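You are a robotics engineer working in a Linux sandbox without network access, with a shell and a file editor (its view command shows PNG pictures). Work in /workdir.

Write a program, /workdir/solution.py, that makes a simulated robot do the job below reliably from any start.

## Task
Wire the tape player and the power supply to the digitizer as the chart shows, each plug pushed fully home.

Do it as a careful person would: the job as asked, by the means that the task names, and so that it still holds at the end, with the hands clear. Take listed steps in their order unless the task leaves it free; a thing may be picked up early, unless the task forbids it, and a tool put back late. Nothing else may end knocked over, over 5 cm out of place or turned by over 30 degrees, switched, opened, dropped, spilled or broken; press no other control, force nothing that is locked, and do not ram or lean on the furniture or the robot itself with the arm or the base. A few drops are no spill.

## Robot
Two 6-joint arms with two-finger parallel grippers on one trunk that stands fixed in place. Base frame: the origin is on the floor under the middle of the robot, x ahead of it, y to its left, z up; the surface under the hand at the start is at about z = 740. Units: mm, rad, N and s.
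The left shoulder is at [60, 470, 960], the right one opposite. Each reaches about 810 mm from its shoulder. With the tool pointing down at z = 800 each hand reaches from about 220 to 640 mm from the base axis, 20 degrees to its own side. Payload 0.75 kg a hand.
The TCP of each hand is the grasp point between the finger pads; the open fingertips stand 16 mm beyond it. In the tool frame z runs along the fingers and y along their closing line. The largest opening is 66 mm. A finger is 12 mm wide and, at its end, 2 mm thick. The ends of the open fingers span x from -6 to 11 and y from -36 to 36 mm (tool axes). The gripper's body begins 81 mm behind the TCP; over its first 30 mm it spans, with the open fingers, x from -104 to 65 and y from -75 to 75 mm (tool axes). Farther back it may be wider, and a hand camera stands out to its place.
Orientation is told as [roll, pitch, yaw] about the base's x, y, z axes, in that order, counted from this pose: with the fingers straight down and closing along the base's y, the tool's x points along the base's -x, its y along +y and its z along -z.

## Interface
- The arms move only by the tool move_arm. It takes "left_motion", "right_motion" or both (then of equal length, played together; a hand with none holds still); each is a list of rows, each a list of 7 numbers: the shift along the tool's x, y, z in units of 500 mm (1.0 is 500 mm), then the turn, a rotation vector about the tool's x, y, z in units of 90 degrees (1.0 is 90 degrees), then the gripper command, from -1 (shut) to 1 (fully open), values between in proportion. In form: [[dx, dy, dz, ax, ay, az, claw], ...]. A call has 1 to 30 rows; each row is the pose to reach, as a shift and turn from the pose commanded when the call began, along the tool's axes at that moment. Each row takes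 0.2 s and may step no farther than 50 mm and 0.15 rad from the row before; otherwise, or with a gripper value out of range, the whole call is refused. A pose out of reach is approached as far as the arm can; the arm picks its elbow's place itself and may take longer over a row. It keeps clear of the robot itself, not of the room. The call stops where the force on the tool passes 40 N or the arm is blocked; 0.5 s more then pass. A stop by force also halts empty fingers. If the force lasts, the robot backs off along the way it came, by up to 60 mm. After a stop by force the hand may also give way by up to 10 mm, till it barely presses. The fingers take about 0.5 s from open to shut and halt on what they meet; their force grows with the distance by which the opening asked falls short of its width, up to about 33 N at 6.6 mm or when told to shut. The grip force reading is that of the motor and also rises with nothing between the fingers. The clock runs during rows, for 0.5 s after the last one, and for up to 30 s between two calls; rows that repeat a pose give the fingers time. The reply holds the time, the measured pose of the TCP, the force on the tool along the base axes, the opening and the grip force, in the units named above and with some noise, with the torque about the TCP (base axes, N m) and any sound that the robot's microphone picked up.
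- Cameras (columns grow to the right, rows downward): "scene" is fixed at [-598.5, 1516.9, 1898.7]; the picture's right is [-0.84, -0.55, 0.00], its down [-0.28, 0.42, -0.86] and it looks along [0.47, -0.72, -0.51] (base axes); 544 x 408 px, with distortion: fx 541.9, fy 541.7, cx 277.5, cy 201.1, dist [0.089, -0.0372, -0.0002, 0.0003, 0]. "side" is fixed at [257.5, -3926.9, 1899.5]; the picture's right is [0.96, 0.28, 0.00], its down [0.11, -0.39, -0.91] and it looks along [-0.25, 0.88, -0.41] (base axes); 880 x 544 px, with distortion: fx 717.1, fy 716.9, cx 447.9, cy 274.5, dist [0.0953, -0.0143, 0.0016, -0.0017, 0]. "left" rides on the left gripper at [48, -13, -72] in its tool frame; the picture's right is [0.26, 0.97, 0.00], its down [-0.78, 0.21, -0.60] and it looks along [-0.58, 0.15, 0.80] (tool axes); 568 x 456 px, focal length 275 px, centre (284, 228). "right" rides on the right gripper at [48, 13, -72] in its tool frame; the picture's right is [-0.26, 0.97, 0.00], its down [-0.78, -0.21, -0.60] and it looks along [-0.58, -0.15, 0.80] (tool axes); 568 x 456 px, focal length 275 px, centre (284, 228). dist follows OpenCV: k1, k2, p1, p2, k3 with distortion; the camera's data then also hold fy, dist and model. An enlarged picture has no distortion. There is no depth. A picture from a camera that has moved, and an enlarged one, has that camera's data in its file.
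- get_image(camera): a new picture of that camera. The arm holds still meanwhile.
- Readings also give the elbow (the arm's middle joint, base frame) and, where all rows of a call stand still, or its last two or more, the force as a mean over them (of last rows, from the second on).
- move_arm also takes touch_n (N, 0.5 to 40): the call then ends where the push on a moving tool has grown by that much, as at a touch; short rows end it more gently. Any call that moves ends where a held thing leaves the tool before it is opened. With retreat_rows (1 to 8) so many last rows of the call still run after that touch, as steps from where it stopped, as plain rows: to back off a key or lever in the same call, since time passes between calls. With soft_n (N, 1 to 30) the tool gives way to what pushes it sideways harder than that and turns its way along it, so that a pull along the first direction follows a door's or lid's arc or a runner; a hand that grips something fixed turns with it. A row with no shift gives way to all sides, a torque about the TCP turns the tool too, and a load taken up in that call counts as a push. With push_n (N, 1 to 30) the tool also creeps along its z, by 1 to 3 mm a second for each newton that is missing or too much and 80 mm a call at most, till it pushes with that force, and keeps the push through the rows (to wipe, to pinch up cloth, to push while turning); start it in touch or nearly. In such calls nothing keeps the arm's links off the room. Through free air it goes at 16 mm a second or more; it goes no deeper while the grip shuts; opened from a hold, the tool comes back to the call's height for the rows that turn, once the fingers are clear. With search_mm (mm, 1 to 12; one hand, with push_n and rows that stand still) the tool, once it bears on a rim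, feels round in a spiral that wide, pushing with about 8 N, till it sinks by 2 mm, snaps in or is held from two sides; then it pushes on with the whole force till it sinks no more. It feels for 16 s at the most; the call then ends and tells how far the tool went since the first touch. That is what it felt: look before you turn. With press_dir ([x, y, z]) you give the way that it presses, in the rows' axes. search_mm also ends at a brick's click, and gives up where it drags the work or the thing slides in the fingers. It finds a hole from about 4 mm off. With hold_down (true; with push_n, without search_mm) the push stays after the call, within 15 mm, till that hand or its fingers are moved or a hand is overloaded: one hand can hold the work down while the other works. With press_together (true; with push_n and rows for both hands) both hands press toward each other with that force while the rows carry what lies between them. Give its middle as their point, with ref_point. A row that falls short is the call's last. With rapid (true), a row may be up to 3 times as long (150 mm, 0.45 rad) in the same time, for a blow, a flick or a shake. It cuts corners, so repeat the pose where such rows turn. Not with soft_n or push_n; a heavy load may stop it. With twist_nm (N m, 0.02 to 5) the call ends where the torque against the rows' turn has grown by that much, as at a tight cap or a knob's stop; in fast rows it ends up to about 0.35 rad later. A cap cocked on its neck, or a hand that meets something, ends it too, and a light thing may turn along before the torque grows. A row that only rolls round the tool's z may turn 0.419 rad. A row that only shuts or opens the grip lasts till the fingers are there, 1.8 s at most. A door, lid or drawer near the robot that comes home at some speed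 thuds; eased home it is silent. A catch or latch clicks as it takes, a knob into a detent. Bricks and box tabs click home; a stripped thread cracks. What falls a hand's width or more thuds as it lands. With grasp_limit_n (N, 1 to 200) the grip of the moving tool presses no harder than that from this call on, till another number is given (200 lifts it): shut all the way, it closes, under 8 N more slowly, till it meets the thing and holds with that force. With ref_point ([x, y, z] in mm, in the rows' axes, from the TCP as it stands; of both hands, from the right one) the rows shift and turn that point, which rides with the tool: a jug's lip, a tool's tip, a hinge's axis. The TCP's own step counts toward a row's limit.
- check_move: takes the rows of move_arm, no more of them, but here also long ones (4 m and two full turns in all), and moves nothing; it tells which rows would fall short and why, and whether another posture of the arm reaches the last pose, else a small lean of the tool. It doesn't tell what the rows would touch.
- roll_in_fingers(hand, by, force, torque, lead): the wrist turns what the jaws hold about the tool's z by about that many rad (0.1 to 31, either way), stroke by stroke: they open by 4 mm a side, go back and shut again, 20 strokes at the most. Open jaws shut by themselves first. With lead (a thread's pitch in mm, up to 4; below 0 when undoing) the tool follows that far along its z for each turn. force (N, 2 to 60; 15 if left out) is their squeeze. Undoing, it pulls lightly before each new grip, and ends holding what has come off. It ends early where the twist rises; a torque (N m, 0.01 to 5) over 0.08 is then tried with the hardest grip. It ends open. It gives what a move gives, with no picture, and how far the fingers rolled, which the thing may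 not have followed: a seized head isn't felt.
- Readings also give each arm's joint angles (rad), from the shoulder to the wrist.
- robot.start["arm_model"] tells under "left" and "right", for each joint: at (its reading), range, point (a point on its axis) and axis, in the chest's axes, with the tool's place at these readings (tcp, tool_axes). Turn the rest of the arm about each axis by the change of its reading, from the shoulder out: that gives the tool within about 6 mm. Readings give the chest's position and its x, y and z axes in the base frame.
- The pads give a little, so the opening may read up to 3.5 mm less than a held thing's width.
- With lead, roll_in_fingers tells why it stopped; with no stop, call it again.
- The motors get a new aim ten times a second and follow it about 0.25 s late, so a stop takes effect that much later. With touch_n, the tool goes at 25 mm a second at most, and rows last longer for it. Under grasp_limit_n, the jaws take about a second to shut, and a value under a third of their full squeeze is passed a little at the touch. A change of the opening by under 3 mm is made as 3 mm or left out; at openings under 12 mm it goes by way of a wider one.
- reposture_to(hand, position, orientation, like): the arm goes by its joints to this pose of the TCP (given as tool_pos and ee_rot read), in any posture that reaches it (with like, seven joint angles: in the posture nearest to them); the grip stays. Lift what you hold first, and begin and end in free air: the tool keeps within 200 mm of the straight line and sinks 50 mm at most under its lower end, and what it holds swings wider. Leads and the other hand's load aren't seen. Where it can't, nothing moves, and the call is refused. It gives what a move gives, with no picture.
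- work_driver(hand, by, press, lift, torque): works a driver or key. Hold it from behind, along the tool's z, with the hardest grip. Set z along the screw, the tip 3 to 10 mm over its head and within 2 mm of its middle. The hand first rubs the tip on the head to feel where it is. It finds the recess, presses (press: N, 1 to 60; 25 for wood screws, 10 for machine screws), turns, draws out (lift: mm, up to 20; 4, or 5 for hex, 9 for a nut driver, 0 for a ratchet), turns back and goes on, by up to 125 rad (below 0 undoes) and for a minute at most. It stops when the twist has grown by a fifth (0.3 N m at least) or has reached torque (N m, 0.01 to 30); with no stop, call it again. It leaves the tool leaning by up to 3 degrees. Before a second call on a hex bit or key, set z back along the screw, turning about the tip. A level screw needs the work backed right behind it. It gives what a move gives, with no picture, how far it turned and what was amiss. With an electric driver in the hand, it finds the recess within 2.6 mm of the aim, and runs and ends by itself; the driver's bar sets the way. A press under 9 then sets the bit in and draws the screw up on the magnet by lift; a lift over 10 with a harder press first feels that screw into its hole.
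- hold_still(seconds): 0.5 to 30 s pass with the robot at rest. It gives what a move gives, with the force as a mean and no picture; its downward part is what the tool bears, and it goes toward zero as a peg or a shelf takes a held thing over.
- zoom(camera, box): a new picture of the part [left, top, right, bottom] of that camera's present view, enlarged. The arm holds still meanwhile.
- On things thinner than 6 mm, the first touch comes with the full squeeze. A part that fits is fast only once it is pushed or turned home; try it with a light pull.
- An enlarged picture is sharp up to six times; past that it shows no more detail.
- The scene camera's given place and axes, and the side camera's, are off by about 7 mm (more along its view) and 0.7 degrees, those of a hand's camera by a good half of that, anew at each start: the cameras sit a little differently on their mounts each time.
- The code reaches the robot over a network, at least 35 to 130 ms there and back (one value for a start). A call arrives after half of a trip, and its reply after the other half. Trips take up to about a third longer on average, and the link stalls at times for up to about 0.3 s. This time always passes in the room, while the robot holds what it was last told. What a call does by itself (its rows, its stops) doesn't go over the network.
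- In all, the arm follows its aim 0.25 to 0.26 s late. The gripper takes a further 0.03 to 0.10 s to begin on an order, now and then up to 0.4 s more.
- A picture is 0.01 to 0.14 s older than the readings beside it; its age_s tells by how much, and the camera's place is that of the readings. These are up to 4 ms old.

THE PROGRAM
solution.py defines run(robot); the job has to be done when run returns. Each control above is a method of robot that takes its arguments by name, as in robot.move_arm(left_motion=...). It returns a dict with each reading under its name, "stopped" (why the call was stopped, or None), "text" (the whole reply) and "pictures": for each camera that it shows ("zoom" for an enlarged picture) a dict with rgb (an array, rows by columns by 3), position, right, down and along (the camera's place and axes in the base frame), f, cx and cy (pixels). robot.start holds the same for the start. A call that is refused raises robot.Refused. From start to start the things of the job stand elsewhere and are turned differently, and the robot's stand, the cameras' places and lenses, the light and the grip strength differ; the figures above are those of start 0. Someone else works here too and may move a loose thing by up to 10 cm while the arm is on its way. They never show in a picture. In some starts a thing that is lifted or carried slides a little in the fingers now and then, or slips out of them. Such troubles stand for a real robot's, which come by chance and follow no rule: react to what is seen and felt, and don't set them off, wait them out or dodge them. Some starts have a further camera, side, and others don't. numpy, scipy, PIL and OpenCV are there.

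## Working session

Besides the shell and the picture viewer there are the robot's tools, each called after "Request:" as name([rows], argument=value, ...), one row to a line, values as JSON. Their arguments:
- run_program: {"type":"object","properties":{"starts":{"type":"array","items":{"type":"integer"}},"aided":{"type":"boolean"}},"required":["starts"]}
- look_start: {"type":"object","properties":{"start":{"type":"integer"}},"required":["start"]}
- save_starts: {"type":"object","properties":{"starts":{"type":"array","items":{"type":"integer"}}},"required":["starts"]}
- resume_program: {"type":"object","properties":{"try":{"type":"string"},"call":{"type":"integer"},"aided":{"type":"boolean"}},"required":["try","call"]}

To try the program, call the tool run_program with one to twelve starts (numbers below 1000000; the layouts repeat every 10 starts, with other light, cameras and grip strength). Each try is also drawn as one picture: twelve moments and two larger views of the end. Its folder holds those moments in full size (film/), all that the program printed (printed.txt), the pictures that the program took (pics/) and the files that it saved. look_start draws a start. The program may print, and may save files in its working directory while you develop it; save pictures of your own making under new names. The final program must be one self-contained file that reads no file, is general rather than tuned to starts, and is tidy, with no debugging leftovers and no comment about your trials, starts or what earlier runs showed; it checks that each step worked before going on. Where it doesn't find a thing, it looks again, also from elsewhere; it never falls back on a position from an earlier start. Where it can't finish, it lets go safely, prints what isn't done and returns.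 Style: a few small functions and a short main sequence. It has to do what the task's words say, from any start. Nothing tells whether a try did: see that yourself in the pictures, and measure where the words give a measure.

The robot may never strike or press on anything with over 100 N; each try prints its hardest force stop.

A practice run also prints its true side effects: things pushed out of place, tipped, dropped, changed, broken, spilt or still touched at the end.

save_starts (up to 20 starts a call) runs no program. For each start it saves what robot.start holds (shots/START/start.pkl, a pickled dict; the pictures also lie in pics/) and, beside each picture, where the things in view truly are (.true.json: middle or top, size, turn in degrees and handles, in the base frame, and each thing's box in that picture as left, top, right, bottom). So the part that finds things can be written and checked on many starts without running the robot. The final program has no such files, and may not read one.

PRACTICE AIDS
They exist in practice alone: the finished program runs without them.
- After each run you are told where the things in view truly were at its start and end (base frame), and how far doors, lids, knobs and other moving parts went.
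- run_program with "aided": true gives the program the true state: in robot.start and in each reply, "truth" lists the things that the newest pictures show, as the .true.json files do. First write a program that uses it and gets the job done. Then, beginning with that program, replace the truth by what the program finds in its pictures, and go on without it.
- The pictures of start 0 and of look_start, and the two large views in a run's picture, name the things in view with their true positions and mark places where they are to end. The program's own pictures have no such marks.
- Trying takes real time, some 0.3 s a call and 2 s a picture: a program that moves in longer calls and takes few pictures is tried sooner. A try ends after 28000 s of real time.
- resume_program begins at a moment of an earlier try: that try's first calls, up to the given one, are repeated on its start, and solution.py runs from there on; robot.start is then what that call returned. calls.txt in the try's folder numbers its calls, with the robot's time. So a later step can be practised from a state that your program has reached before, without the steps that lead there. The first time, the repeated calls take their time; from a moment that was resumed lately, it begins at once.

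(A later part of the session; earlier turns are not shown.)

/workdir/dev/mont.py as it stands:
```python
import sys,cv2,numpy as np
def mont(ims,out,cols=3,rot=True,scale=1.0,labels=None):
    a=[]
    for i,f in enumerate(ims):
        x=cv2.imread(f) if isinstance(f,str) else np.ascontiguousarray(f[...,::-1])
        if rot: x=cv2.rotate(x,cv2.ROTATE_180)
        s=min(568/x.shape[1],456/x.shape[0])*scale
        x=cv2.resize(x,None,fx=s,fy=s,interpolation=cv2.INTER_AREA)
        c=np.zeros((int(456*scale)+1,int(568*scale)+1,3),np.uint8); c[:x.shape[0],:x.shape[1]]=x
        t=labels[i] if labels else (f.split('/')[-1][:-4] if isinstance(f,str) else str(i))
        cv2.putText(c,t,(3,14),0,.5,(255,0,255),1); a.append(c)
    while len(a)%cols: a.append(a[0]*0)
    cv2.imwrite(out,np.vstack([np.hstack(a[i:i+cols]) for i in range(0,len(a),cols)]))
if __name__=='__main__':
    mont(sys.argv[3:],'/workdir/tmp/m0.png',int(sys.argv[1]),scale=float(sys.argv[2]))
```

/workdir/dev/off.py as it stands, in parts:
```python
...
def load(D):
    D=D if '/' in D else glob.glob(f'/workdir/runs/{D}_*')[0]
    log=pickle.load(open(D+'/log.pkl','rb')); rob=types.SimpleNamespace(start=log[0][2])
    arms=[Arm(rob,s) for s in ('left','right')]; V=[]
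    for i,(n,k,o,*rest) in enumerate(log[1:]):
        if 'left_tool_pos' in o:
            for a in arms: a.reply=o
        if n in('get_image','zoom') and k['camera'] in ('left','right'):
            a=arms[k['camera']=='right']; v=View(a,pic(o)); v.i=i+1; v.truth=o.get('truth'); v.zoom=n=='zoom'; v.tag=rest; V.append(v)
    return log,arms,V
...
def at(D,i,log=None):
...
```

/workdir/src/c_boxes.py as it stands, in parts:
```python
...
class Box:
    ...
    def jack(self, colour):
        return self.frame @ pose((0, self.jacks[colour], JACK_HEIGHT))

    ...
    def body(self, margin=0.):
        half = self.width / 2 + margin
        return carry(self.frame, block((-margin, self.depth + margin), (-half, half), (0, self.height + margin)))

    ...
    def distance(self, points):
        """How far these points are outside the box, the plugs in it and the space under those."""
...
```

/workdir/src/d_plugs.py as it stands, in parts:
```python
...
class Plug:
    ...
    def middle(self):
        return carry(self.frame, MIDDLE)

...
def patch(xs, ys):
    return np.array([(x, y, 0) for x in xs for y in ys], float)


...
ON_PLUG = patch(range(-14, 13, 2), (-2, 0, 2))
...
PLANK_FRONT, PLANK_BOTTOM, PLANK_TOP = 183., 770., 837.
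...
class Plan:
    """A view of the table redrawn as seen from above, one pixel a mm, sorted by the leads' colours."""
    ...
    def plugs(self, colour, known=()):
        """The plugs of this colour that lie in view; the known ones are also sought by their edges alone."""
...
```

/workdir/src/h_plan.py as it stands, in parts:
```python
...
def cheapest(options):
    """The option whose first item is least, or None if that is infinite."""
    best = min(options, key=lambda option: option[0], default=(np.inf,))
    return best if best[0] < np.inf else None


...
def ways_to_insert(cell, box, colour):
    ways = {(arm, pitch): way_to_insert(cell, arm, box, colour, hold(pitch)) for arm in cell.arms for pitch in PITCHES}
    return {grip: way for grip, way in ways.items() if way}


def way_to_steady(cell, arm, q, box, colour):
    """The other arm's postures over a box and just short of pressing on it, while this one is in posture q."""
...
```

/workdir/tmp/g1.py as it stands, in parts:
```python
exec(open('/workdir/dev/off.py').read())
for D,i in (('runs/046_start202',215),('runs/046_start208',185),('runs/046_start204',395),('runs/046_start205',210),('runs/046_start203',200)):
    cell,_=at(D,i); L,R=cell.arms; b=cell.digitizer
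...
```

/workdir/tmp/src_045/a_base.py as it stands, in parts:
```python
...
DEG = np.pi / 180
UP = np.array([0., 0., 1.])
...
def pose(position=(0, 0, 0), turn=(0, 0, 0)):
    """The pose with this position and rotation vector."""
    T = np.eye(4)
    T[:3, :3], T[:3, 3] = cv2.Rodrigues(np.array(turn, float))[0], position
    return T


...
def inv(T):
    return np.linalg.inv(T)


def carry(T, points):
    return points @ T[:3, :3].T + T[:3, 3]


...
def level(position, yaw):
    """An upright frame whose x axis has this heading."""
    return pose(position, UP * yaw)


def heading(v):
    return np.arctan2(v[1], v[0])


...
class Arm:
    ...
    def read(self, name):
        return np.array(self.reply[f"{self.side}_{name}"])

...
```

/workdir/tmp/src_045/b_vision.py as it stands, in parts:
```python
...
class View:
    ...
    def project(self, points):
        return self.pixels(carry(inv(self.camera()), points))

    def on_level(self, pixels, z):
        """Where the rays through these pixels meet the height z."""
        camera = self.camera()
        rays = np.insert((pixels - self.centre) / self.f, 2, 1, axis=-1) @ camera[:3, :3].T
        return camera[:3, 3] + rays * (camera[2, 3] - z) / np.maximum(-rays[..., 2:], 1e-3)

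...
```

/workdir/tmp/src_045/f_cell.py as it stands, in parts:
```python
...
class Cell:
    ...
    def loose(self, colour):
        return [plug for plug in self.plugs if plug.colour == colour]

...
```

View /workdir/tmp/m0.png

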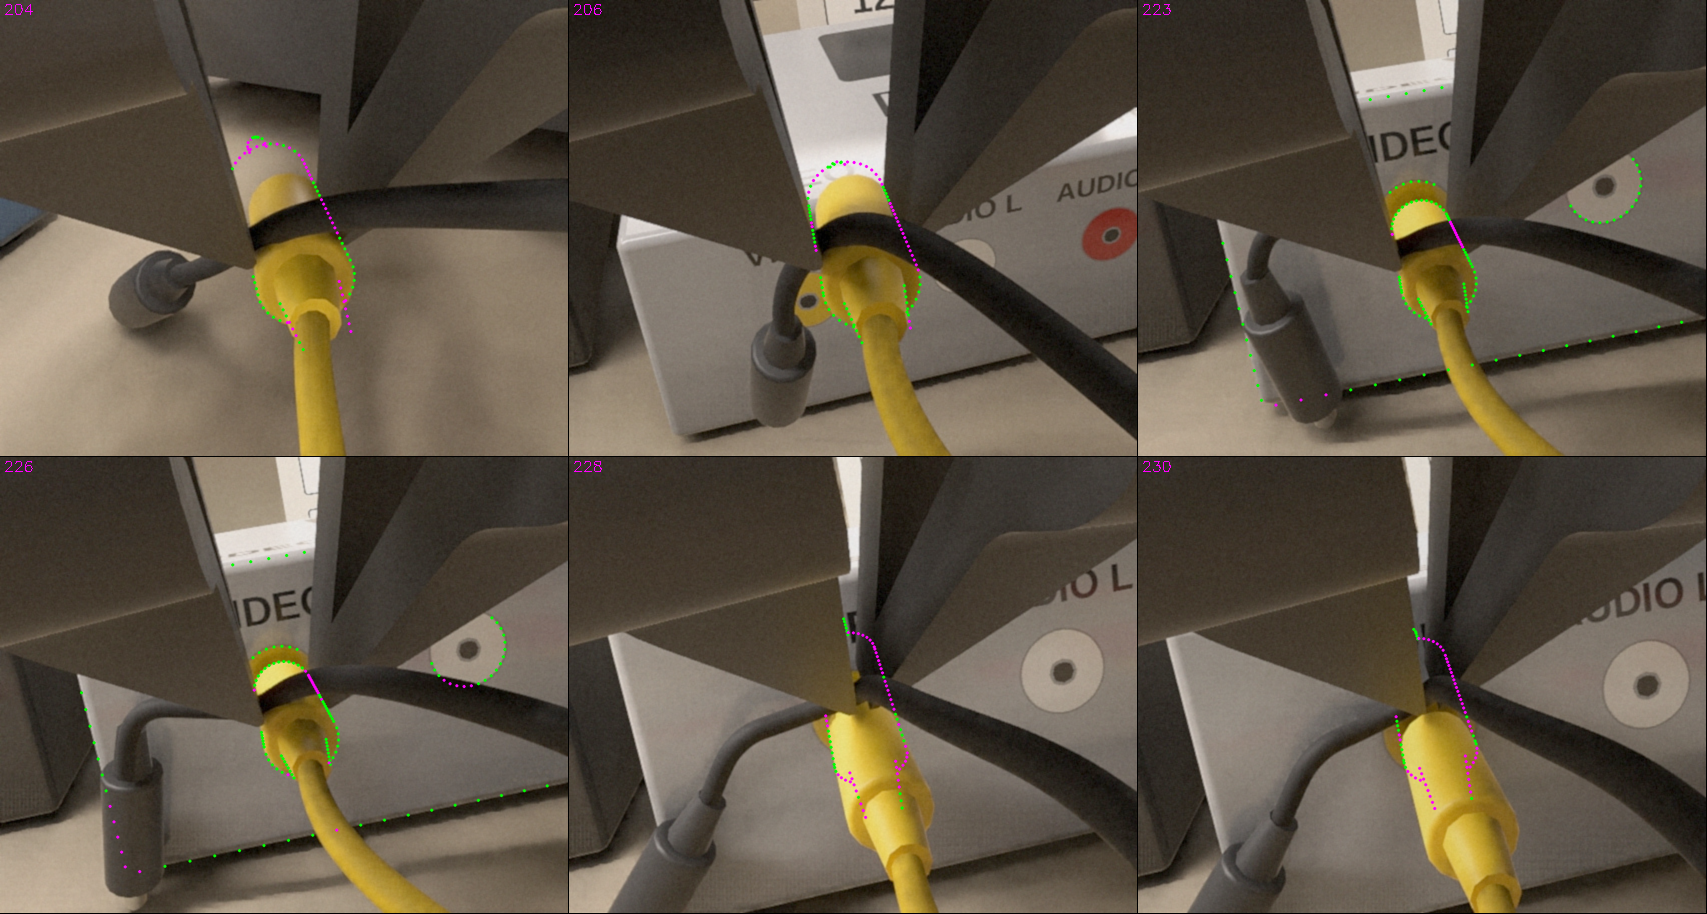

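```bash
cd /workdir; cat tmp/e30.py; cat dev/ed.py; cat src/d_plugs.py; grep -n "move_arm\|zoom" runs/046_start208/calls.txt | sed -n '183,192p' | cut -c1-120
```

```text
_LIMIT = 640
def colours_due(cell):
    return {"yellow": {k: w for k, w in ways_to_insert(cell, cell.digitizer, "yellow").items() if k[0].side == "right"}}

VARIANTS = [(5, 0, 0, 0), (9, 0, 0, 0), (9, 2, 0, 0), (5, 0, -3, 0), (6, 0, 0, 4), (13, 2, 0, 0)]

def trial(self, lean0, nose, lateral, wiggle):
    start, seen, trace = self.jack, self.tip(), []
    push, lean, side, best, k = 4., 0., np.zeros(2), 0, 0
    tool0 = inv(self.jack) @ self.arm.tool()
    for _ in range(40):
        depth, (aside, turn) = self.tip()[0], self.slant(seen[1:])
        if lean:
            aside[1] = -.3
            aside[0] = -.3 if lateral else aside[0]
            pitched = Rotation.from_matrix((inv(self.jack) @ self.arm.tool())[:3, :3] @ tool0[:3, :3].T).as_rotvec()
            turn = turn + (0, np.clip(nose * DEG - pitched[1], -.02, .02) * bool(nose), 0)
        else:
            tool0 = inv(self.jack) @ self.arm.tool()
        side = np.clip(side + aside - np.clip(aside, -.3, .3), (-3, -4), (3, 1.5))
        force = (push, side[0] + lateral * bool(lean), side[1] - lean)
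        if wiggle and lean and push >= 9:
            self.arm.send([self.lead((.8, *aside), force, turn + (w * wiggle * DEG, 0, 0)) for w in (.5, 1, 0, -1, -1, 0, 1, 1, 0, -1, -1, 0)])
        else:
            self.arm.send([self.lead((.8, *aside), force, turn)])
        trace.append("\n   F%.1f %s d%.1f e%s" % (push, np.array(force[1:]), self.tip()[0], self.slant(seen[1:])[0]))
        trace[-1] += " R%s" % (self.arm.read("force") @ -self.jack[:3, :3])
        if self.snapped():
            break
        if abs(self.tip()[0] - seen[0]) > .7:
            if not self.look():
                break
            seen, slid = self.tip(), (inv(start) @ self.jack)[0, 3]
            best = max(best, seen[0])
            trace[-1] += " SEEN %s ang %s box %s" % (seen, np.degrees((inv(self.jack) @ self.arm.tool() @ self.held)[1:3, 0]), (twist(inv(start) @ self.jack) / spread(1, 1))[[0, 1, 5]])
            if seen[0] > self.plug.pin - .3 or slid > 4:
                break
        elif self.tip()[0] < depth + .4 and lean in (0, lean0):
            push += 2 if push < 8 else 1
        if seen[0] > 7.2 or push > 8:
            lean = min(lean + 4.5, lean0)
        if push > 22 or np.linalg.norm(self.arm.read("force")) > 33:
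            break
    self.push((1, 0, 0), [push / 2, 3])
    home = self.is_home()
    note("TRIAL", (lean0, nose, lateral, wiggle), home, push, best, (inv(start) @ self.jack)[0, 3], *trace)
    return home

def jerk_out(self):
    for pull in (16, 22, 26):
        self.arm.send([self.lead((-2, 0, 0), (f, 0, l)) for f, l in ((0, -2), (-3, -4), (-pull, -4), (-pull, -2), (-4, 0), (0, 0))])
        if self.look() and self.tip()[0] < 9:
            return True
    return False

def push_home(cell, ins, may_swap):
    order = np.random.default_rng(int(cell.robot.start["left_tool_pos"][1] * 10)).permutation(len(VARIANTS))
    for k in list(order) * 3:
        ins.heard_before = len(ins.arm.heard)
        if trial(ins, *VARIANTS[k]) and not jerk_out(ins):
            note("not out"); break
        if not ((not ins.inside or ins.draw_out()) and ins.enter()):
            note("no reentry"); break
    _OVER.append(1)
    return True
def sub(f,a,b):
    s=open(f).read(); assert s.count(a)==1,(f,a,s.count(a)); open(f,'w').write(s.replace(a,b))
def cut(f,a,b,new):
    s=open(f).read(); i=s.index(a); j=s.index(b,i) if b else len(s); open(f,'w').write(s[:i]+new+s[j:])
A,B,C,D_,F,G,H,I,Z=['/workdir/src/'+x+'.py' for x in('a_base','b_vision','c_boxes','d_plugs','f_cell','g_survey','h_plan','i_act','z_main')]


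# ---------------------------------------------------------------- the plugs

PLUG_BODY = [(0, 6.47), (-27.5, 6.47), (-28.2, 5.7), (-28.2, 4.15), (-38.2, 2.92), (-38.2, 2), (-46, 2)]
PHONO_PIN, BARREL_PIN = [(14.2, 0), (14.2, .6), (12.2, 1.6), (0, 1.6)], [(9.5, 0), (9.5, 1.2), (8, 2.55), (0, 2.55)]
MIDDLE, GRIPPED = np.array([-14., 0, 0]), np.array([-17., 0, 0])


class Plug:
    """A plug. Its frame lies in the middle of its body's front, with x along the pin."""

    def __init__(self, colour, frame, pin_shows=True):
        self.colour, self.frame, self.crowded, self.covered = colour, frame, False, False
        pin = (BARREL_PIN if colour == "black" else PHONO_PIN) if pin_shows else [(0, 0)]
        self.profile = np.array(pin + PLUG_BODY, float)
        self.pin = self.profile[0, 0]

    def middle(self):
        return carry(self.frame, MIDDLE)

    def outline(self, eye):
        """The silhouette: lines along the cones of the profile, and arcs of its rims."""
        rows, turns = [], np.linspace(0, 2 * np.pi, 36, endpoint=False)
        outward = np.c_[0 * turns, np.cos(turns), np.sin(turns)]
        sides = unit(np.diff(self.profile[:-2], axis=0))[:, ::-1] * (1, -1)
        for (x, r), (x1, r1), normal in zip(self.profile, self.profile[1:], sides):
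            cosine = (r * normal[1] + (x - eye[0]) * normal[0]) / max(normal[1] * np.hypot(*eye[1:]), 1e-6)
            for sign in (-1, 1) if abs(cosine) < 1 and x - x1 > 1.5 else ():
                turn = heading(eye[1:]) + sign * np.arccos(cosine)
                a, b = ((u, v * np.cos(turn), v * np.sin(turn)) for u, v in ((x, r), (x1, r1)))
                rows += [np.r_[row[:6], .25 if x > 0 else .1] for row in segment(a, b, (UP, UP), 0, 1.2)]
        for (x, r), before, after in zip(self.profile[1:], sides, sides[1:]):
            points = r * outward + (x, 0, 0)
            facing = [((eye - points) * (n[1] * outward + (n[0], 0, 0))).sum(axis=1) > 0 for n in (before, after)]
            rim = np.c_[points, np.cross((1, 0, 0), outward), np.full(len(turns), .25 if x > 0 else .1)]
            if before[0] * after[1] > before[1] * after[0]:
                rows += list(rim[facing[0] != facing[1]][::1 if r > 3.3 else 3])
        rows = np.array(rows)
        ray = rows[:, None, :3] + unit(eye - rows[:, :3])[:, None] * np.arange(1, 30, 1.5)[:, None]
        radius = np.interp(-ray[..., 0], -self.profile[:, 0], self.profile[:, 1], 0, 0)
        rows = rows[(np.hypot(ray[..., 1], ray[..., 2]) > radius - .15).all(axis=1)]
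        return rows[:, :3], rows[:, 3:6], rows[:, 6]

    def fit_in(self, view, guess, play, clear=None, pivots=()):
        """The best fit from near a guess. If that is poor, the plug is also tried shifted, and pivoted in a grip."""
        reach, best = 2 * view.f / np.linalg.norm(guess[:3, 3] - view.camera()[:3, 3]), None
        steps = [(pose((x, y, 0) * play[:3]), 1) for x, y in ((0, 0), (-1, 0), (1, 0), (0, -1), (0, 1), (-2, 0), (2, 0))]
        steps += [(pose(GRIPPED, (0, pivot * DEG, 0)) @ pose(-GRIPPED), 1.12) for pivot in pivots]
        for step, gain in steps:
            fit = Fit(view, self.outline, guess @ step, play, reach, clear)
            best = fit if best is None or fit.count > gain * best.count else best
            if best.quality > .85:
                break
        return best

    def hull(self):
        turns = np.arange(12) * np.pi / 6
        return np.array([(x, r * np.cos(a), r * np.sin(a)) for x, r in self.profile for a in turns])


def patch(xs, ys):
    return np.array([(x, y, 0) for x in xs for y in ys], float)


def ramp(values, low, high):
    return np.clip((values - low) / (high - low), 0, 1)


# Patches round a plug's middle, and how much its colour there counts for or against a plug.
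PLUG_PATTERN = [(patch(range(-11, 13, 3), (-4.5, 4.5)), .7), (patch(range(-36, -15, 2), (0,)), .3),
                (patch(range(-12, 13, 5), (-11, 11)), -.5), (patch(range(-30, -18, 3), (-7, 7)), -.3),
                (patch(range(19, 27, 2), (-5.5, 5.5)), -.3), (patch((32, 36), range(-6, 7, 3)), -.6)]
CABLE_PATTERN = [(patch(range(-12, 13, 3), (0,)), 1), (patch(range(-10, 11, 4), (-6, 6)), -1)]
BESIDE_PLUG = patch(range(-13, 8, 2), (-14, -12, -10, 10, 12, 14))
ON_PLUG = patch(range(-14, 13, 2), (-2, 0, 2))
BESIDE_CABLE = patch(range(-12, 13, 3), (-15, -12, -9, -7, 7, 9, 12, 15))
PLANK_FRONT, PLANK_BOTTOM, PLANK_TOP = 183., 770., 837.


def lead_colours(rgb, valid):
    """How much each pixel of a picture of the table has each lead's colour, from 0 to 1."""
    r, g, b = np.moveaxis(np.log(rgb + np.float32(4)), -1, 0)
    shades, known = np.dstack([g - 3.5, g - r, g - b]), valid[::4, ::4]
    small = np.clip(shades[::4, ::4] * (60, 150, 150) + 128.5, 0, 255).astype(np.uint8)
    small[~known] = np.median(small[known], axis=0) if known.any() else 0
    table = (cv2.resize(np.float32(cv2.medianBlur(small, 15)), rgb.shape[1::-1]) - 128) / np.float32((60, 150, 150))
    light, cyan, yellow = np.moveaxis(shades - table, -1, 0)
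    grey = ramp(cyan - yellow, .04, .13)
    colours = {"black": np.maximum(grey * ramp(-light, 0, .25), ramp(np.minimum(cyan, yellow) - light, .8, 1.2)),
               "yellow": ramp(yellow, .15, .5) * ramp(cyan, -.4, -.2),
               "white": grey * ramp(light, -.25, -.05),
               "red": ramp(-cyan, .2, .5)}
    return {colour: amount * valid for colour, amount in colours.items()}


class Plan:
    """A view of the table redrawn as seen from above, one pixel a mm, sorted by the leads' colours."""

    def __init__(self, view, table, boxes):
        self.view, self.height = view, table + PLUG_RADIUS
        eye = view.camera()[:3, 3]
        above = eye[2] - self.height
        corners = view.on_level(view.size * np.array([(0, 0), (0, 1), (1, 0), (1, 1)]), self.height)[:, :2]
        self.origin, end = np.clip([corners.min(axis=0), corners.max(axis=0)], eye[:2] - 450, eye[:2] + 450)
        x, y = np.meshgrid(*map(np.arange, self.origin, end + 8))
        self.points = np.dstack([x, y, 0 * x + self.height])
        pixels = view.project(self.points)
        hidden = view.cover([solid for box in boxes for solid in [box.body(1)] + box.plug_bodies()])
        self.valid = sample(view.clear * (1 - hidden), pixels, cv2.INTER_NEAREST) > 0
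        self.boxed = sample(hidden, pixels, cv2.INTER_NEAREST) > 0
        self.valid &= np.linalg.norm(self.points - eye, axis=2) < 1.8 * above
        for z in (PLANK_BOTTOM, PLANK_TOP):
            self.valid &= x + (eye[0] - x) * (z - self.height) / above > PLANK_FRONT
        self.rgb = sample(cv2.GaussianBlur(view.rgb, (0, 0), .3 + view.f / above / 3), pixels)
        self.colours = lead_colours(self.rgb, self.valid)
        self.clutter = np.max(list(self.colours.values()), axis=0)

    def at(self, image, points):
        """The mean of an image over each of these sets of points."""
        pixels = points.reshape(-1, points.shape[-2], 3)[..., :2] - self.origin
        return sample(np.asarray(image, np.float32), pixels).mean(axis=1)

    def sees(self, places, margin):
        return self.at(self.valid, places[:, None] + patch(*[(-margin, 0, margin)] * 2)) > .99

    def match(self, colour, pattern, places, yaws):
        """How well a pattern fits at each of these headings and places, up to 1."""
        scores, known = 0, self.valid | self.boxed
        for points, weight in pattern:
            image = np.where(known, self.colours[colour], weight < 0) - np.float32(weight < 0)
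            means = [self.at(image, places[:, None] + carry(level((0, 0, 0), yaw), points)) for yaw in yaws]
            scores = scores + weight * (np.array(means) + (weight < 0))
        return scores

    def guesses(self, colour):
        """Frames where the patches of this colour have the shape of a plug, and how well."""
        thick = cv2.blur(self.colours[colour], (9, 9)) > .6
        count, labels = cv2.connectedComponents(thick.astype(np.uint8))
        yaws = np.arange(0, 360, 6) * DEG
        for places in (self.points[labels == i] for i in range(1, count)):
            scores = self.match(colour, PLUG_PATTERN, places, yaws) if 25 < len(places) < 2500 else np.zeros(1)
            if scores.max() > .55:
                k = scores.max(axis=1).argmax()
                yield level(places[scores[k] > scores.max() - .03].mean(axis=0), yaws[k]) @ pose(-MIDDLE), scores.max()

    def fit_lying(self, plug):
        """The fit of a plug that lies flat or, if that is poor, with one end up."""
        fits = []
        for tilt in np.array([0, 20, -15]) * DEG:
            middle = self.view.on_level(self.view.project(plug.middle()), self.height + 20 * abs(tilt))
            guess = level(middle, heading(plug.frame[:3, 0])) @ pose(turn=(0, tilt, 0)) @ pose(-MIDDLE)
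            fits.append(plug.fit_in(self.view, guess, spread((3, 2, 2), (1, 5, 6))))
            if fits[-1].quality > .8 or not fits[0].count:
                break
        return max(fits, key=lambda fit: fit.count)

    def resting(self, plug, frame):
        """A fitted frame made level if it nearly is, and set on the table along the line of sight if it nearly touches."""
        tilt = -np.arcsin(frame[2, 0])
        turn = level((0, 0, 0), heading(frame[:3, 0])) @ pose(turn=(0, tilt * (abs(tilt) > 8 * DEG), 0))
        lowest = self.height - PLUG_RADIUS - carry(turn, plug.hull()[:-12] - MIDDLE)[:, 2].min()
        middle = carry(frame, MIDDLE)
        if middle[2] < lowest + 8:
            middle = self.view.on_level(self.view.project(middle), lowest)
        return pose(middle) @ turn @ pose(-MIDDLE)

    def plugs(self, colour, known=()):
        """The plugs of this colour that lie in view; the known ones are also sought by their edges alone."""
        found = []
        for frame, score in [*self.guesses(colour), *((plug.frame, .6) for plug in known)]:
            plug = Plug(colour, frame)
            if any(np.linalg.norm(plug.middle() - other.middle()) < 14 for other in found):
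                continue
            fit = self.fit_lying(plug)
            if fit.count > 35 and fit.quality > max(.55, 1.35 - score):
                plug.frame = self.resting(plug, fit.pose())
                around = level(self.view.on_level(self.view.project(plug.middle()), self.height), heading(plug.frame[:3, 0]))
                plug.crowded = self.at(self.clutter > .7, carry(around, BESIDE_PLUG))[0] > .04
                plug.covered = plug.crowded and self.at(self.colours[colour] < .4, carry(around, ON_PLUG))[0] > .08
                found.append(plug)
        return found

    def is_free(self, frame, beside):
        return self.at(self.clutter > .7, carry(frame, beside))[0] < .03

    def cables(self, colour, plugs):
        """Frames on this colour's cable and on its plugs, x along them, where they lie free enough to be pinched."""
        places, yaws, found = self.points[self.colours[colour] > .7][::2], np.arange(0, 180, 6) * DEG, []
        if 0 < len(places) < 20000:
            scores = self.match(colour, CABLE_PATTERN, places, yaws)
            for j in np.argsort(-scores.max(axis=0))[:(scores.max(axis=0) > .8).sum()]:
                if all(np.linalg.norm(places[j] - other[:3, 3]) > 12 for other in found):
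                    found.append(level(places[j], yaws[scores[:, j].argmax()]))
        found = [frame for frame in found if self.is_free(frame, BESIDE_CABLE)]
        for frame in found:
            frame[:2, 3] = self.view.on_level(self.view.project(frame[:3, 3]), self.height - PLUG_RADIUS + 2)[:2]
        on_plugs = [plug.frame @ pose((x, 0, 0)) for plug in plugs for x in (-7, -16, -25, -34)]
        return found + [frame for frame in on_plugs if self.is_free(frame, BESIDE_PLUG + (2.5, 0, 0))]
213:213 335.9 s move_arm
214:214 335.9 s zoom
215:215 337.3 s move_arm
216:216 337.5 s zoom
217:217 339.7 s move_arm
218:218 339.8 s zoom
219:219 339.9 s zoom
220:220 341.2 s move_arm
221:221 342.4 s move_arm
222:222 343.8 s move_arm
```

```bash
cd /workdir; grep -l TRIAL runs/*/notes.txt | tr '\n' ' '; echo; grep -h "TRIAL" runs/*/notes.txt | cut -c1-80 | sed 's/^\[[0-9]*\] //' | sort | awk '{print}' | head -70
```

```text
runs/015_start1/notes.txt runs/017_start1/notes.txt runs/018_start1/notes.txt runs/019_start1/notes.txt runs/021_start8/notes.txt runs/022_start8/notes.txt runs/023_start8/notes.txt runs/024_start8/notes.txt runs/025_start8/notes.txt runs/026_start8/notes.txt runs/027_start8/notes.txt runs/028_start8/notes.txt runs/029_start8/notes.txt runs/030_start8/notes.txt runs/031_start8/notes.txt runs/032_start8/notes.txt runs/044_start108/notes.txt runs/044_start18/notes.txt runs/044_start28/notes.txt runs/044_start45/notes.txt runs/044_start48/notes.txt runs/044_start55/notes.txt 
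    regrip(TRIALS[min(k + 1, len(TRIALS) - 1)][0])
    regrip(hold(24 * DEG) @ pose((-TRIALS[min(k + 1, len(TRIALS) - 1)], 0, 0)));
TRIAL (13, 2, 0, 0) False 17.0 8.53 9.9 
TRIAL (13, 2, 0, 0) False 18.0 9.12 10.28 
TRIAL (13, 2, 0, 0) False 19.0 9.77 0.25 
TRIAL (13, 2, 0, 0) False 23.0 10.3 2.48 
TRIAL (13, 2, 0, 0) False 23.0 8.34 1.12 
TRIAL (5, 0, -3, 0) False 14.0 8.54 6.8 
TRIAL (5, 0, -3, 0) False 14.0 8.66 6.14 
TRIAL (5, 0, -3, 0) False 14.0 8.85 8.31 
TRIAL (5, 0, -3, 0) False 17.0 8.13 14.31 
TRIAL (5, 0, 0, 0) False 14.0 8.59 5.4 
TRIAL (5, 0, 0, 0) False 14.0 8.61 6.72 
TRIAL (5, 0, 0, 0) False 14.0 9.05 4.94 
TRIAL (6, 0, 0, 4) False 10.0 7.62 4.04 
TRIAL (6, 0, 0, 4) False 9.0 8.89 8.47 
TRIAL (6, 0, 0, 4) False 9.0 9.05 5.37 
TRIAL (6, 0, 0, 4) False 9.0 9.8 5.88 
TRIAL (9, 0, 0, 0) False 15.0 9.42 8.69 
TRIAL (9, 0, 0, 0) False 16.0 8.29 13.37 
TRIAL (9, 0, 0, 0) False 17.0 8.55 8.8 
TRIAL (9, 0, 0, 0) False 21.0 8.26 4.35 
TRIAL (9, 0, 0, 0) False 21.0 9.21 8.38 
TRIAL (9, 2, 0, 0) False 16.0 7.89 0.22 
TRIAL (9, 2, 0, 0) False 16.0 8.45 4.48 
TRIAL (9, 2, 0, 0) False 16.0 8.58 6.75 
TRIAL (9, 2, 0, 0) False 16.0 8.69 7.6 
TRIAL (9, 2, 0, 0) False 17.0 8.83 6.49 
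TRIAL (9, 2, 0, 0) False 21.0 8.66 21.42 
TRIAL (9, 2, 0, 0) False 23.0 8.19 1.11 
TRIAL 0
TRIAL 0
TRIAL 0
TRIAL 0
TRIAL 0
TRIAL 0
TRIAL 0 -3
TRIAL 0 0
TRIAL 0 0 7 0
TRIAL 0 0.5 17 6
TRIAL 0 0.5 19 8
TRIAL 0 0.5 22 11
TRIAL 0 1 17 5
TRIAL 0 1 20 7
TRIAL 0 10 0 [7, 8, 9, 10]
TRIAL 0 10 10 [12, 14, 16, 18]
TRIAL 0 10 6 [10, 12, 14, 16]
TRIAL 0 50 18 8 -2
TRIAL 0 [(4, 0.5), (8, 1), (13.0, 1.0), (14.2, 2.0), (15.4, 3.0), (16.6, 4
TRIAL 0 [(4, 0.5), (8, 1), (13.0, 1.0), (14.2, 2.0), (15.4, 3.0), (16.6, 4
TRIAL 0 [(4, 1.0), (7, 2), (12, 2), (17, 2), (17, 2)]
TRIAL 0 [(4, 1.5), (7, 3), (12, 3), (17, 3), (17, 3)]
TRIAL 0 [(4, 2.0), (7, 4), (12, 4), (17, 4), (17, 4)]
TRIAL 0 [(4, 2.5), (7, 5), (12, 5), (17, 5), (17, 5)]
TRIAL 1
TRIAL 2
TRIAL 2 0.5 17 5
TRIAL 2 0.5 19 6
TRIAL 2 1 17 3
TRIAL 2 1 17 5
TRIAL 2 1 19 8
TRIAL 2 1 21 11
TRIAL 3
TRIAL 3 -3
TRIAL 3 0
TRIAL 3 0
TRIAL 3 1.5 17 7
TRIAL 3 1.5 20 5
TRIAL 3 1.5 20 7
TRIAL 3 1.5 20 9
```

```bash
cd /workdir; cat > tmp/g2.py <<'E'
exec(open('/workdir/dev/off.py').read())
import re
def first(D):
    m=re.search(r'\[(\d+)\] JOB',open(D+'/notes.txt').read()); return int(m.group(1))
for D in ['runs/046_start208','runs/045_start118','runs/045_start128']+sorted(glob.glob('runs/044_start*8')):
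    cell,_=at(D,first(D)); L,R=cell.arms; b=cell.digitizer; f0=b.frame.copy()
    g0=cell.gaps
    def gaps(points):
        gs=[np.hypot(*np.maximum(points[:, [0, 2]] - (PLANK_FRONT, PLANK_TOP), 0).T)]+[box.distance(points) for box in cell.boxes]
        x,y,z=carry(inv(f0),points).T
        return np.min(gs+[np.max([165+.25*z-x,z-300,y-220],axis=0)],axis=0)
    cell.gaps=gaps
    print(D,f0[:2,3],round(heading(f0[:3,0])/DEG),'jack',round(np.linalg.norm(b.jack('yellow')[:3,3]-L.shoulder)),'player',carry(inv(f0),cell.player.body())[0,:2])
    for h in (145,260):
        out=''
        for d in range(40,150,10):
            c=np.array([70,-h,0]); b.frame=f0@pose(c,UP*d/(75+h))@pose(-c); b.filled=set()
            w={k:v for k,v in ways_to_insert(cell,b,'yellow').items() if k[0] is L and v.cost<8}
            if w:
                v=cheapest(w.values()); ok=bool(way_to_steady(cell,L,v.q,b,'yellow'))
                out+=f' d={d} ({d/(75+h)/DEG:.0f}deg) cost {v.cost:.1f} roll {v.roll/DEG:.0f} help {ok} supplygap {cell.supply.distance(b.body()).min():.0f} playergap {cell.player.distance(b.body()).min():.0f};'
                if ok: break
        print('   h',h,out)
E
python3 tmp/g2.py
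```

```text
runs/046_start208 [ 452.64 -268.7 ] -52 jack 844 player [-33.11 159.74]
   h 145  d=80 (21deg) cost 4.9 roll -30 help True supplygap 18 playergap 36;
   h 260  d=70 (12deg) cost 5.3 roll -30 help True supplygap 32 playergap 38;
runs/045_start118 [ 452.46 -268.93] -52 jack 845 player [-33.19 159.63]
   h 145  d=80 (21deg) cost 4.9 roll -30 help True supplygap 17 playergap 36;
   h 260  d=70 (12deg) cost 5.3 roll -30 help True supplygap 31 playergap 38;
runs/045_start128 [ 452.18 -269.03] -52 jack 845 player [-33.19 159.47]
   h 145  d=80 (21deg) cost 4.9 roll -30 help True supplygap 18 playergap 35;
   h 260  d=70 (12deg) cost 5.3 roll -30 help True supplygap 31 playergap 38;
runs/044_start108 [ 452.7  -269.69] -52 jack 846 player [-33.11 159.68]
   h 145  d=80 (21deg) cost 5.1 roll -30 help True supplygap 19 playergap 36;
   h 260  d=70 (12deg) cost 5.7 roll -38 help True supplygap 32 playergap 38;
runs/044_start18 [ 452.28 -269.08] -52 jack 845 player [-32.93 159.54]
   h 145  d=80 (21deg) cost 4.9 roll -30 help True supplygap 17 playergap 35;
   h 260  d=70 (12deg) cost 5.3 roll -30 help True supplygap 31 playergap 38;
runs/044_start28 [ 452.31 -269.09] -52 jack 845 player [-33.08 159.54]
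   h 145  d=80 (21deg) cost 4.9 roll -30 help True supplygap 18 playergap 35;
   h 260  d=70 (12deg) cost 5.4 roll -30 help True supplygap 31 playergap 38;
runs/044_start48 [ 451.99 -268.4 ] -52 jack 844 player [-33.52 159.17]
   h 145  d=80 (21deg) cost 4.8 roll -30 help True supplygap 19 playergap 35;
   h 260  d=70 (12deg) cost 5.2 roll -30 help True supplygap 31 playergap 37;
```

```bash
cd /workdir; python3 - <<'E'
exec(open('/workdir/dev/off.py').read())
D='runs/046_start202'; log=pickle.load(open(D+'/log.pkl','rb'))
ims=[]
for i in (192,195):
    cell,v=at(D,i,log); plan=Plan(v,cell.table,cell.boxes)
    for p in plan.plugs('yellow',cell.loose('yellow')):
        around = level(v.on_level(v.project(p.middle()), plan.height), heading(p.frame[:3, 0]))
        print(i,p.middle(),p.crowded,p.covered,plan.at(plan.colours['yellow']<.4,carry(around,ON_PLUG)),plan.at(plan.colours['black']>.5,carry(around,ON_PLUG)))
        print(np.round([plan.at(plan.colours['yellow'],carry(around,patch((x,),(-2,0,2))))[0] for x in range(-24,16,2)],1))
        print(np.round([plan.at(plan.colours['black'],carry(around,patch((x,),(-2,0,2))))[0] for x in range(-24,16,2)],1))
    ims.append(v.rgb)
cv2.imwrite('tmp/m0.png',np.hstack([cv2.resize(i,(710,570)) for i in ims])[...,::-1])
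E
sed -n '/^\[122\]/,/^\[19[0-9]\]/p' runs/046_start204/notes.txt | cut -c1-150 | head -50; sed -n 110,200p src/c_boxes.py
```

```text
192 [ 245.33 -210.37  746.05] True False [0.] [0.]
[1. 1. 1. 1. 1. 1. 1. 1. 1. 1. 1. 1. 1. 1. 1. 1. 1. 1. 1. 1.]
[0. 0. 0. 0. 0. 0. 0. 0. 0. 0. 0. 0. 0. 0. 0. 0. 0. 0. 0. 0.]
195 [ 246.24 -209.79  746.05] True False [0.] [0.]
[0.6 0.9 1.  1.  1.  1.  1.  1.  1.  1.  1.  1.  1.  1.  1.  1.  1.  1.  1.  1. ]
[0.4 0.1 0.  0.  0.  0.  0.  0.  0.  0.  0.  0.  0.  0.  0.  0.  0.  0.  0.  0. ]
[122] saw black [(([578., 16.]), 30, '')]
[122] TROUBLE the black plug does not lie as it did
[122] STEP wire 1.04
[122] JOB black [577.6 16.2 744.5] right 42.0 digitizer
[124] saw black [(([578., 16.]), 30, '')]
[124] pick 39.4 20.0 0.0
[133] descended 3.51 [1. 1.3 2.3]
[136] held 11.7 27 0.41 [-1.6 -0.2 0.5 -0. -0.5 -0.9]
[139] find digitizer 204 0.88 0.6 [ 0.3 0.1 0.2 0. -0.1 -0.1]
[139] roll 0.0
[142] tip [-10.3 -1.6 -0.9] 43 0.98 [-0.9 0.1 0.8 -0.2]
[147] tip [-3.5 1.1 0.4] 49 0.96 [ 0.3 0.1 -0.1 -0.1]
[149] held 11.6 39 0.6 [-0.1 -0.4 0.7 0. -1.5 -1. ]
[149] tip [2.8 0.8 1.1] 47 0.94 [ 0.2 -0. 0.1 0.2]
[151] held 11.6 39 0.6 [-0.7 -0. 0.3 -0. 0.1 -0.3]
[151] tip [4.5 1. 0.4] 45 0.94 [-0. -0.1 -0.1 0.1]
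[156] steady left [ 1.1 -2.3 4.5] [ 1.9 -1.5 22.7]
[158] tip [5.2 1. 0.3] 46 0.98 [ 0.3 0.2 -0.2 -0.1]
[167] tip [6.3 1.3 2.9] 45 0.96 [ 0.2 -0.3 -0. 0.2]
[167] push 11.71 1.19 6.28 True 
   F4.0 [-0.3  0.3] d5.2 e[-0.4  0.7] R8 SEEN [5.2 1.  0.3] ang [-0.2  1.3] box [ 0.3  0.2 -0.1] 
   F4.0 [-0.3  0.6] d5.2 e[0.1 0.7] R9 
   F4.7 [-0.3  0.9] d5.2 e[0.1 0.6] R9 
   F5.3 [-0.3  1.2] d5.2 e[0.  0.5] R7 
   F7.3 [-0.3  1.5] d5.2 e[0.  0.3] R9 
   F9.3 [-0.3  1.5] d5.6 e[-0.   0.1] R11 
   F9.3 [-0.3  1.5] d5.7 e[-0.1 -0. ] R10 
   F10.5 [-0.3  1.5] d5.8 e[-0.1 -0.1] R10 
   F11.7 [-0.3  1.5] d6.3 e[-0.1  0.1] R12 SEEN [6.3 1.3 2.9] ang [-0.2  5.1] box [ 0.6 -0.1  0. ]
[169] held 11.6 38 0.59 [-0.1 -0. 0.1 -0. -0.1 -0.1]
[169] tip [6.2 1.3 3. ] 46 0.96 [-0. -0. 0.1 0. ]
[176] held 11.6 37 0.58 [ 0.4 -0. 0.2 -0. -1.2 0.1]
[176] tip [7.4 2.3 3.3] 45 0.96 [ 0.1 0.3 0.1 -0.2]
[176] FINISHED -5.54 0.08 -3.07 16.0
[180] laying down [277.8 -88.7 744.6] -88.78
[185] TROUBLE the black plug did not go into the digitizer
[187] saw black [(([ 243., -170.]), -158, '')]
[188] saw black [(([ 243., -170.]), -159, '')]
[188] saw yellow [(([359., -35.]), -148, 'crowded')]
[188] saw red [(([ 292., -131.]), -133, 'crowded')]
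[197] saw black [(([ 243., -170.]), -157, ''), (([268., -90.]), -108, '')]
            scores += sum(sample(edges[k], pixels[bins == k]).sum(axis=0) for k in set(bins))
            found.append((scores.max(), pose(shifts[scores.argmax()]) @ frame))
        return [frame for _, frame in sorted(found, key=lambda item: -item[0])[:6]]

    def find_in(self, view):
        """Set the frame by a view, also if the box has been moved. False if it isn't seen."""
        fits = [Fit(view, self.outline, frame, spread((6, 6, 1), (.3, .3, 3)), view.f / 40)
                for frame in [self.frame] + self.likely_frames(view)]
        fit = max(fits, key=lambda fit: fit.count * fit.quality ** 2)
        note("find", self.name, fit.count, fit.quality, self.painted(view, fit.pose())[0], twist(inv(self.frame) @ fit.pose()) / spread(1, 1), fit=fit)
        stayed = np.linalg.norm((fit.pose() - self.frame)[:3, 3]) < 4
        if fit.count < (30 if stayed else 45 if self.width < 150 else 70) or fit.quality < .6 or self.painted(view, fit.pose())[0] < -.15:
            return False
        self.frame = upright(fit.pose(), self.frame[2, 3])
        return True


def make_boxes():
    label = np.array([(0, y, z) for y, z in ((50, 25), (151, 25), (151, 65), (50, 65))])
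    display = np.array([(x, y, 75) for x, y in ((73.4, -48), (126.5, -48), (126.5, 48), (73.4, 48))])
    return (Box("tape player", (360, 250, 90), {"red": -30, "white": -75, "yellow": -120}, ((-1, 0, 0), label)),
            Box("digitizer", (240, 140, 75), {"yellow": 75, "white": 30, "red": -15, "black": -80}, (UP, display)),
            Box("power supply", (110, 140, 75), {"black": 0}))


def find_discs(view, colour, z):
    """Places of the round patches of this colour that have the size of a jack."""
    mask = (cv2.GaussianBlur(tints(view.rgb)[colour], (0, 0), .7) > .17).astype(np.uint8)
    for contour in cv2.findContours(mask, cv2.RETR_EXTERNAL, cv2.CHAIN_APPROX_NONE)[0]:
        if len(contour) < 14:
            continue
        centre, axes, _ = cv2.fitEllipse(contour)
        place = view.on_level(np.array(centre), z)
        expected = 2 * JACK_RADIUS * view.f / carry(inv(view.camera()), place)[2]
        if .55 < max(axes) / expected < 1.6 and cv2.contourArea(contour) > .7 * axes[0] * axes[1]:
            yield place


def spot_by_jacks(view, boxes, table):
    """Fits of the boxes whose red and yellow jacks show in a view; needs no calibration."""
    fits, eye = {}, view.camera()[:3, 3]
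    reds, yellows = (list(find_discs(view, colour, table + JACK_HEIGHT)) for colour in ("red", "yellow"))
    for red, yellow, box in itertools.product(reds, yellows, boxes):
        span = box.jacks["red"] - box.jacks["yellow"]
        scale = abs(span) / np.linalg.norm(red - yellow)
        middle, yaw = eye + scale * ((red + yellow) / 2 - eye), heading((red - yellow) / span) - np.pi / 2
        if not .8 < scale < 1.25 or np.cos(yaw - heading(middle - eye)) < .3:
            continue
        to_frame = pose((0, -box.jacks["white"], -JACK_HEIGHT))
        for swing in np.array([0, -4, 4, -8, 8]) * DEG:
            axis = unit(np.cross(middle - eye, red - yellow))
            guess = pose(middle, axis * swing) @ level((0, 0, 0), yaw) @ to_frame
            fit = Fit(view, box.outline, guess, spread(15, 5), view.f / 35)
            if fit.quality > .55 and fit.count > max(70, fits[box].count if box in fits else 0):
                fits[box] = fit
    return fits


def calibrate(arms, sightings, table):
    """Adjust the arms' calibration, the boxes' frames and the table's height to all sightings."""
    boxes, pivot = list({box: 0 for box, _ in sightings}), pose((400, 0, TABLE))
    play = np.r_[np.tile(ARM_PLAY, 2), 10, .5 * DEG, .5 * DEG, np.tile([300, 300, 3], len(boxes))]
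    whiteners = [fit.whitener(spread(.4, .1)) for _, fit in sightings]
    for tolerance in (1e3, 100, 30, 10, 5, 4, 4, 4, 4):
        state = [np.r_[arm.offset, twist(inv(arm.given_mount) @ arm.mount)] for arm in arms]
        state = np.r_[np.ravel(state), table - TABLE, twist(arms[0].stand)[3:5], np.zeros(3 * len(boxes))]
        H, g, misses = np.diag(play ** -2), -state / play ** 2, []
        for (box, fit), W in zip(sightings, whiteners):
            arm, J = fit.view.arm, np.zeros((6, len(play)))
            a, b = 12 * arms.index(arm), 27 + 3 * boxes.index(box)
            J[:, a:a + 6] = adjoint(inv(arm.mount @ fit.relative)) @ arm.chain(fit.view.q + arm.offset)[2]
            J[:, a + 6:a + 12] = adjoint(inv(fit.relative))
            J[:, 25:27] = adjoint(inv(fit.pose()) @ pivot)[:, 3:5]
            J[2, 24] = J[0, b] = J[1, b + 1] = J[5, b + 2] = -1
            error, J = W @ twist(inv(fit.pose()) @ box.frame), W @ J
            weight = 1 / (1 + error @ error / tolerance ** 2)
            H, g = H + weight * J.T @ J, g + weight * J.T @ error
            misses.append(np.linalg.norm(error))
        step = np.linalg.solve(H, g)
        table += step[24]
        for arm, part in zip(arms, step[:24].reshape(2, 12)):
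            arm.offset, arm.mount = arm.offset + part[:6], moved(arm.mount, part[6:])
            arm.stand = pivot @ pose(turn=(*step[25:27], 0)) @ inv(pivot) @ arm.stand
        for box, (x, y, yaw) in zip(boxes, step[27:].reshape(-1, 3)):
            box.frame = box.frame @ level((x, y, table - box.frame[2, 3]), yaw)
    return table, np.array(misses)


def upright(T, z):
    return level((T[0, 3], T[1, 3], z), heading(T[:3, 0]))
```

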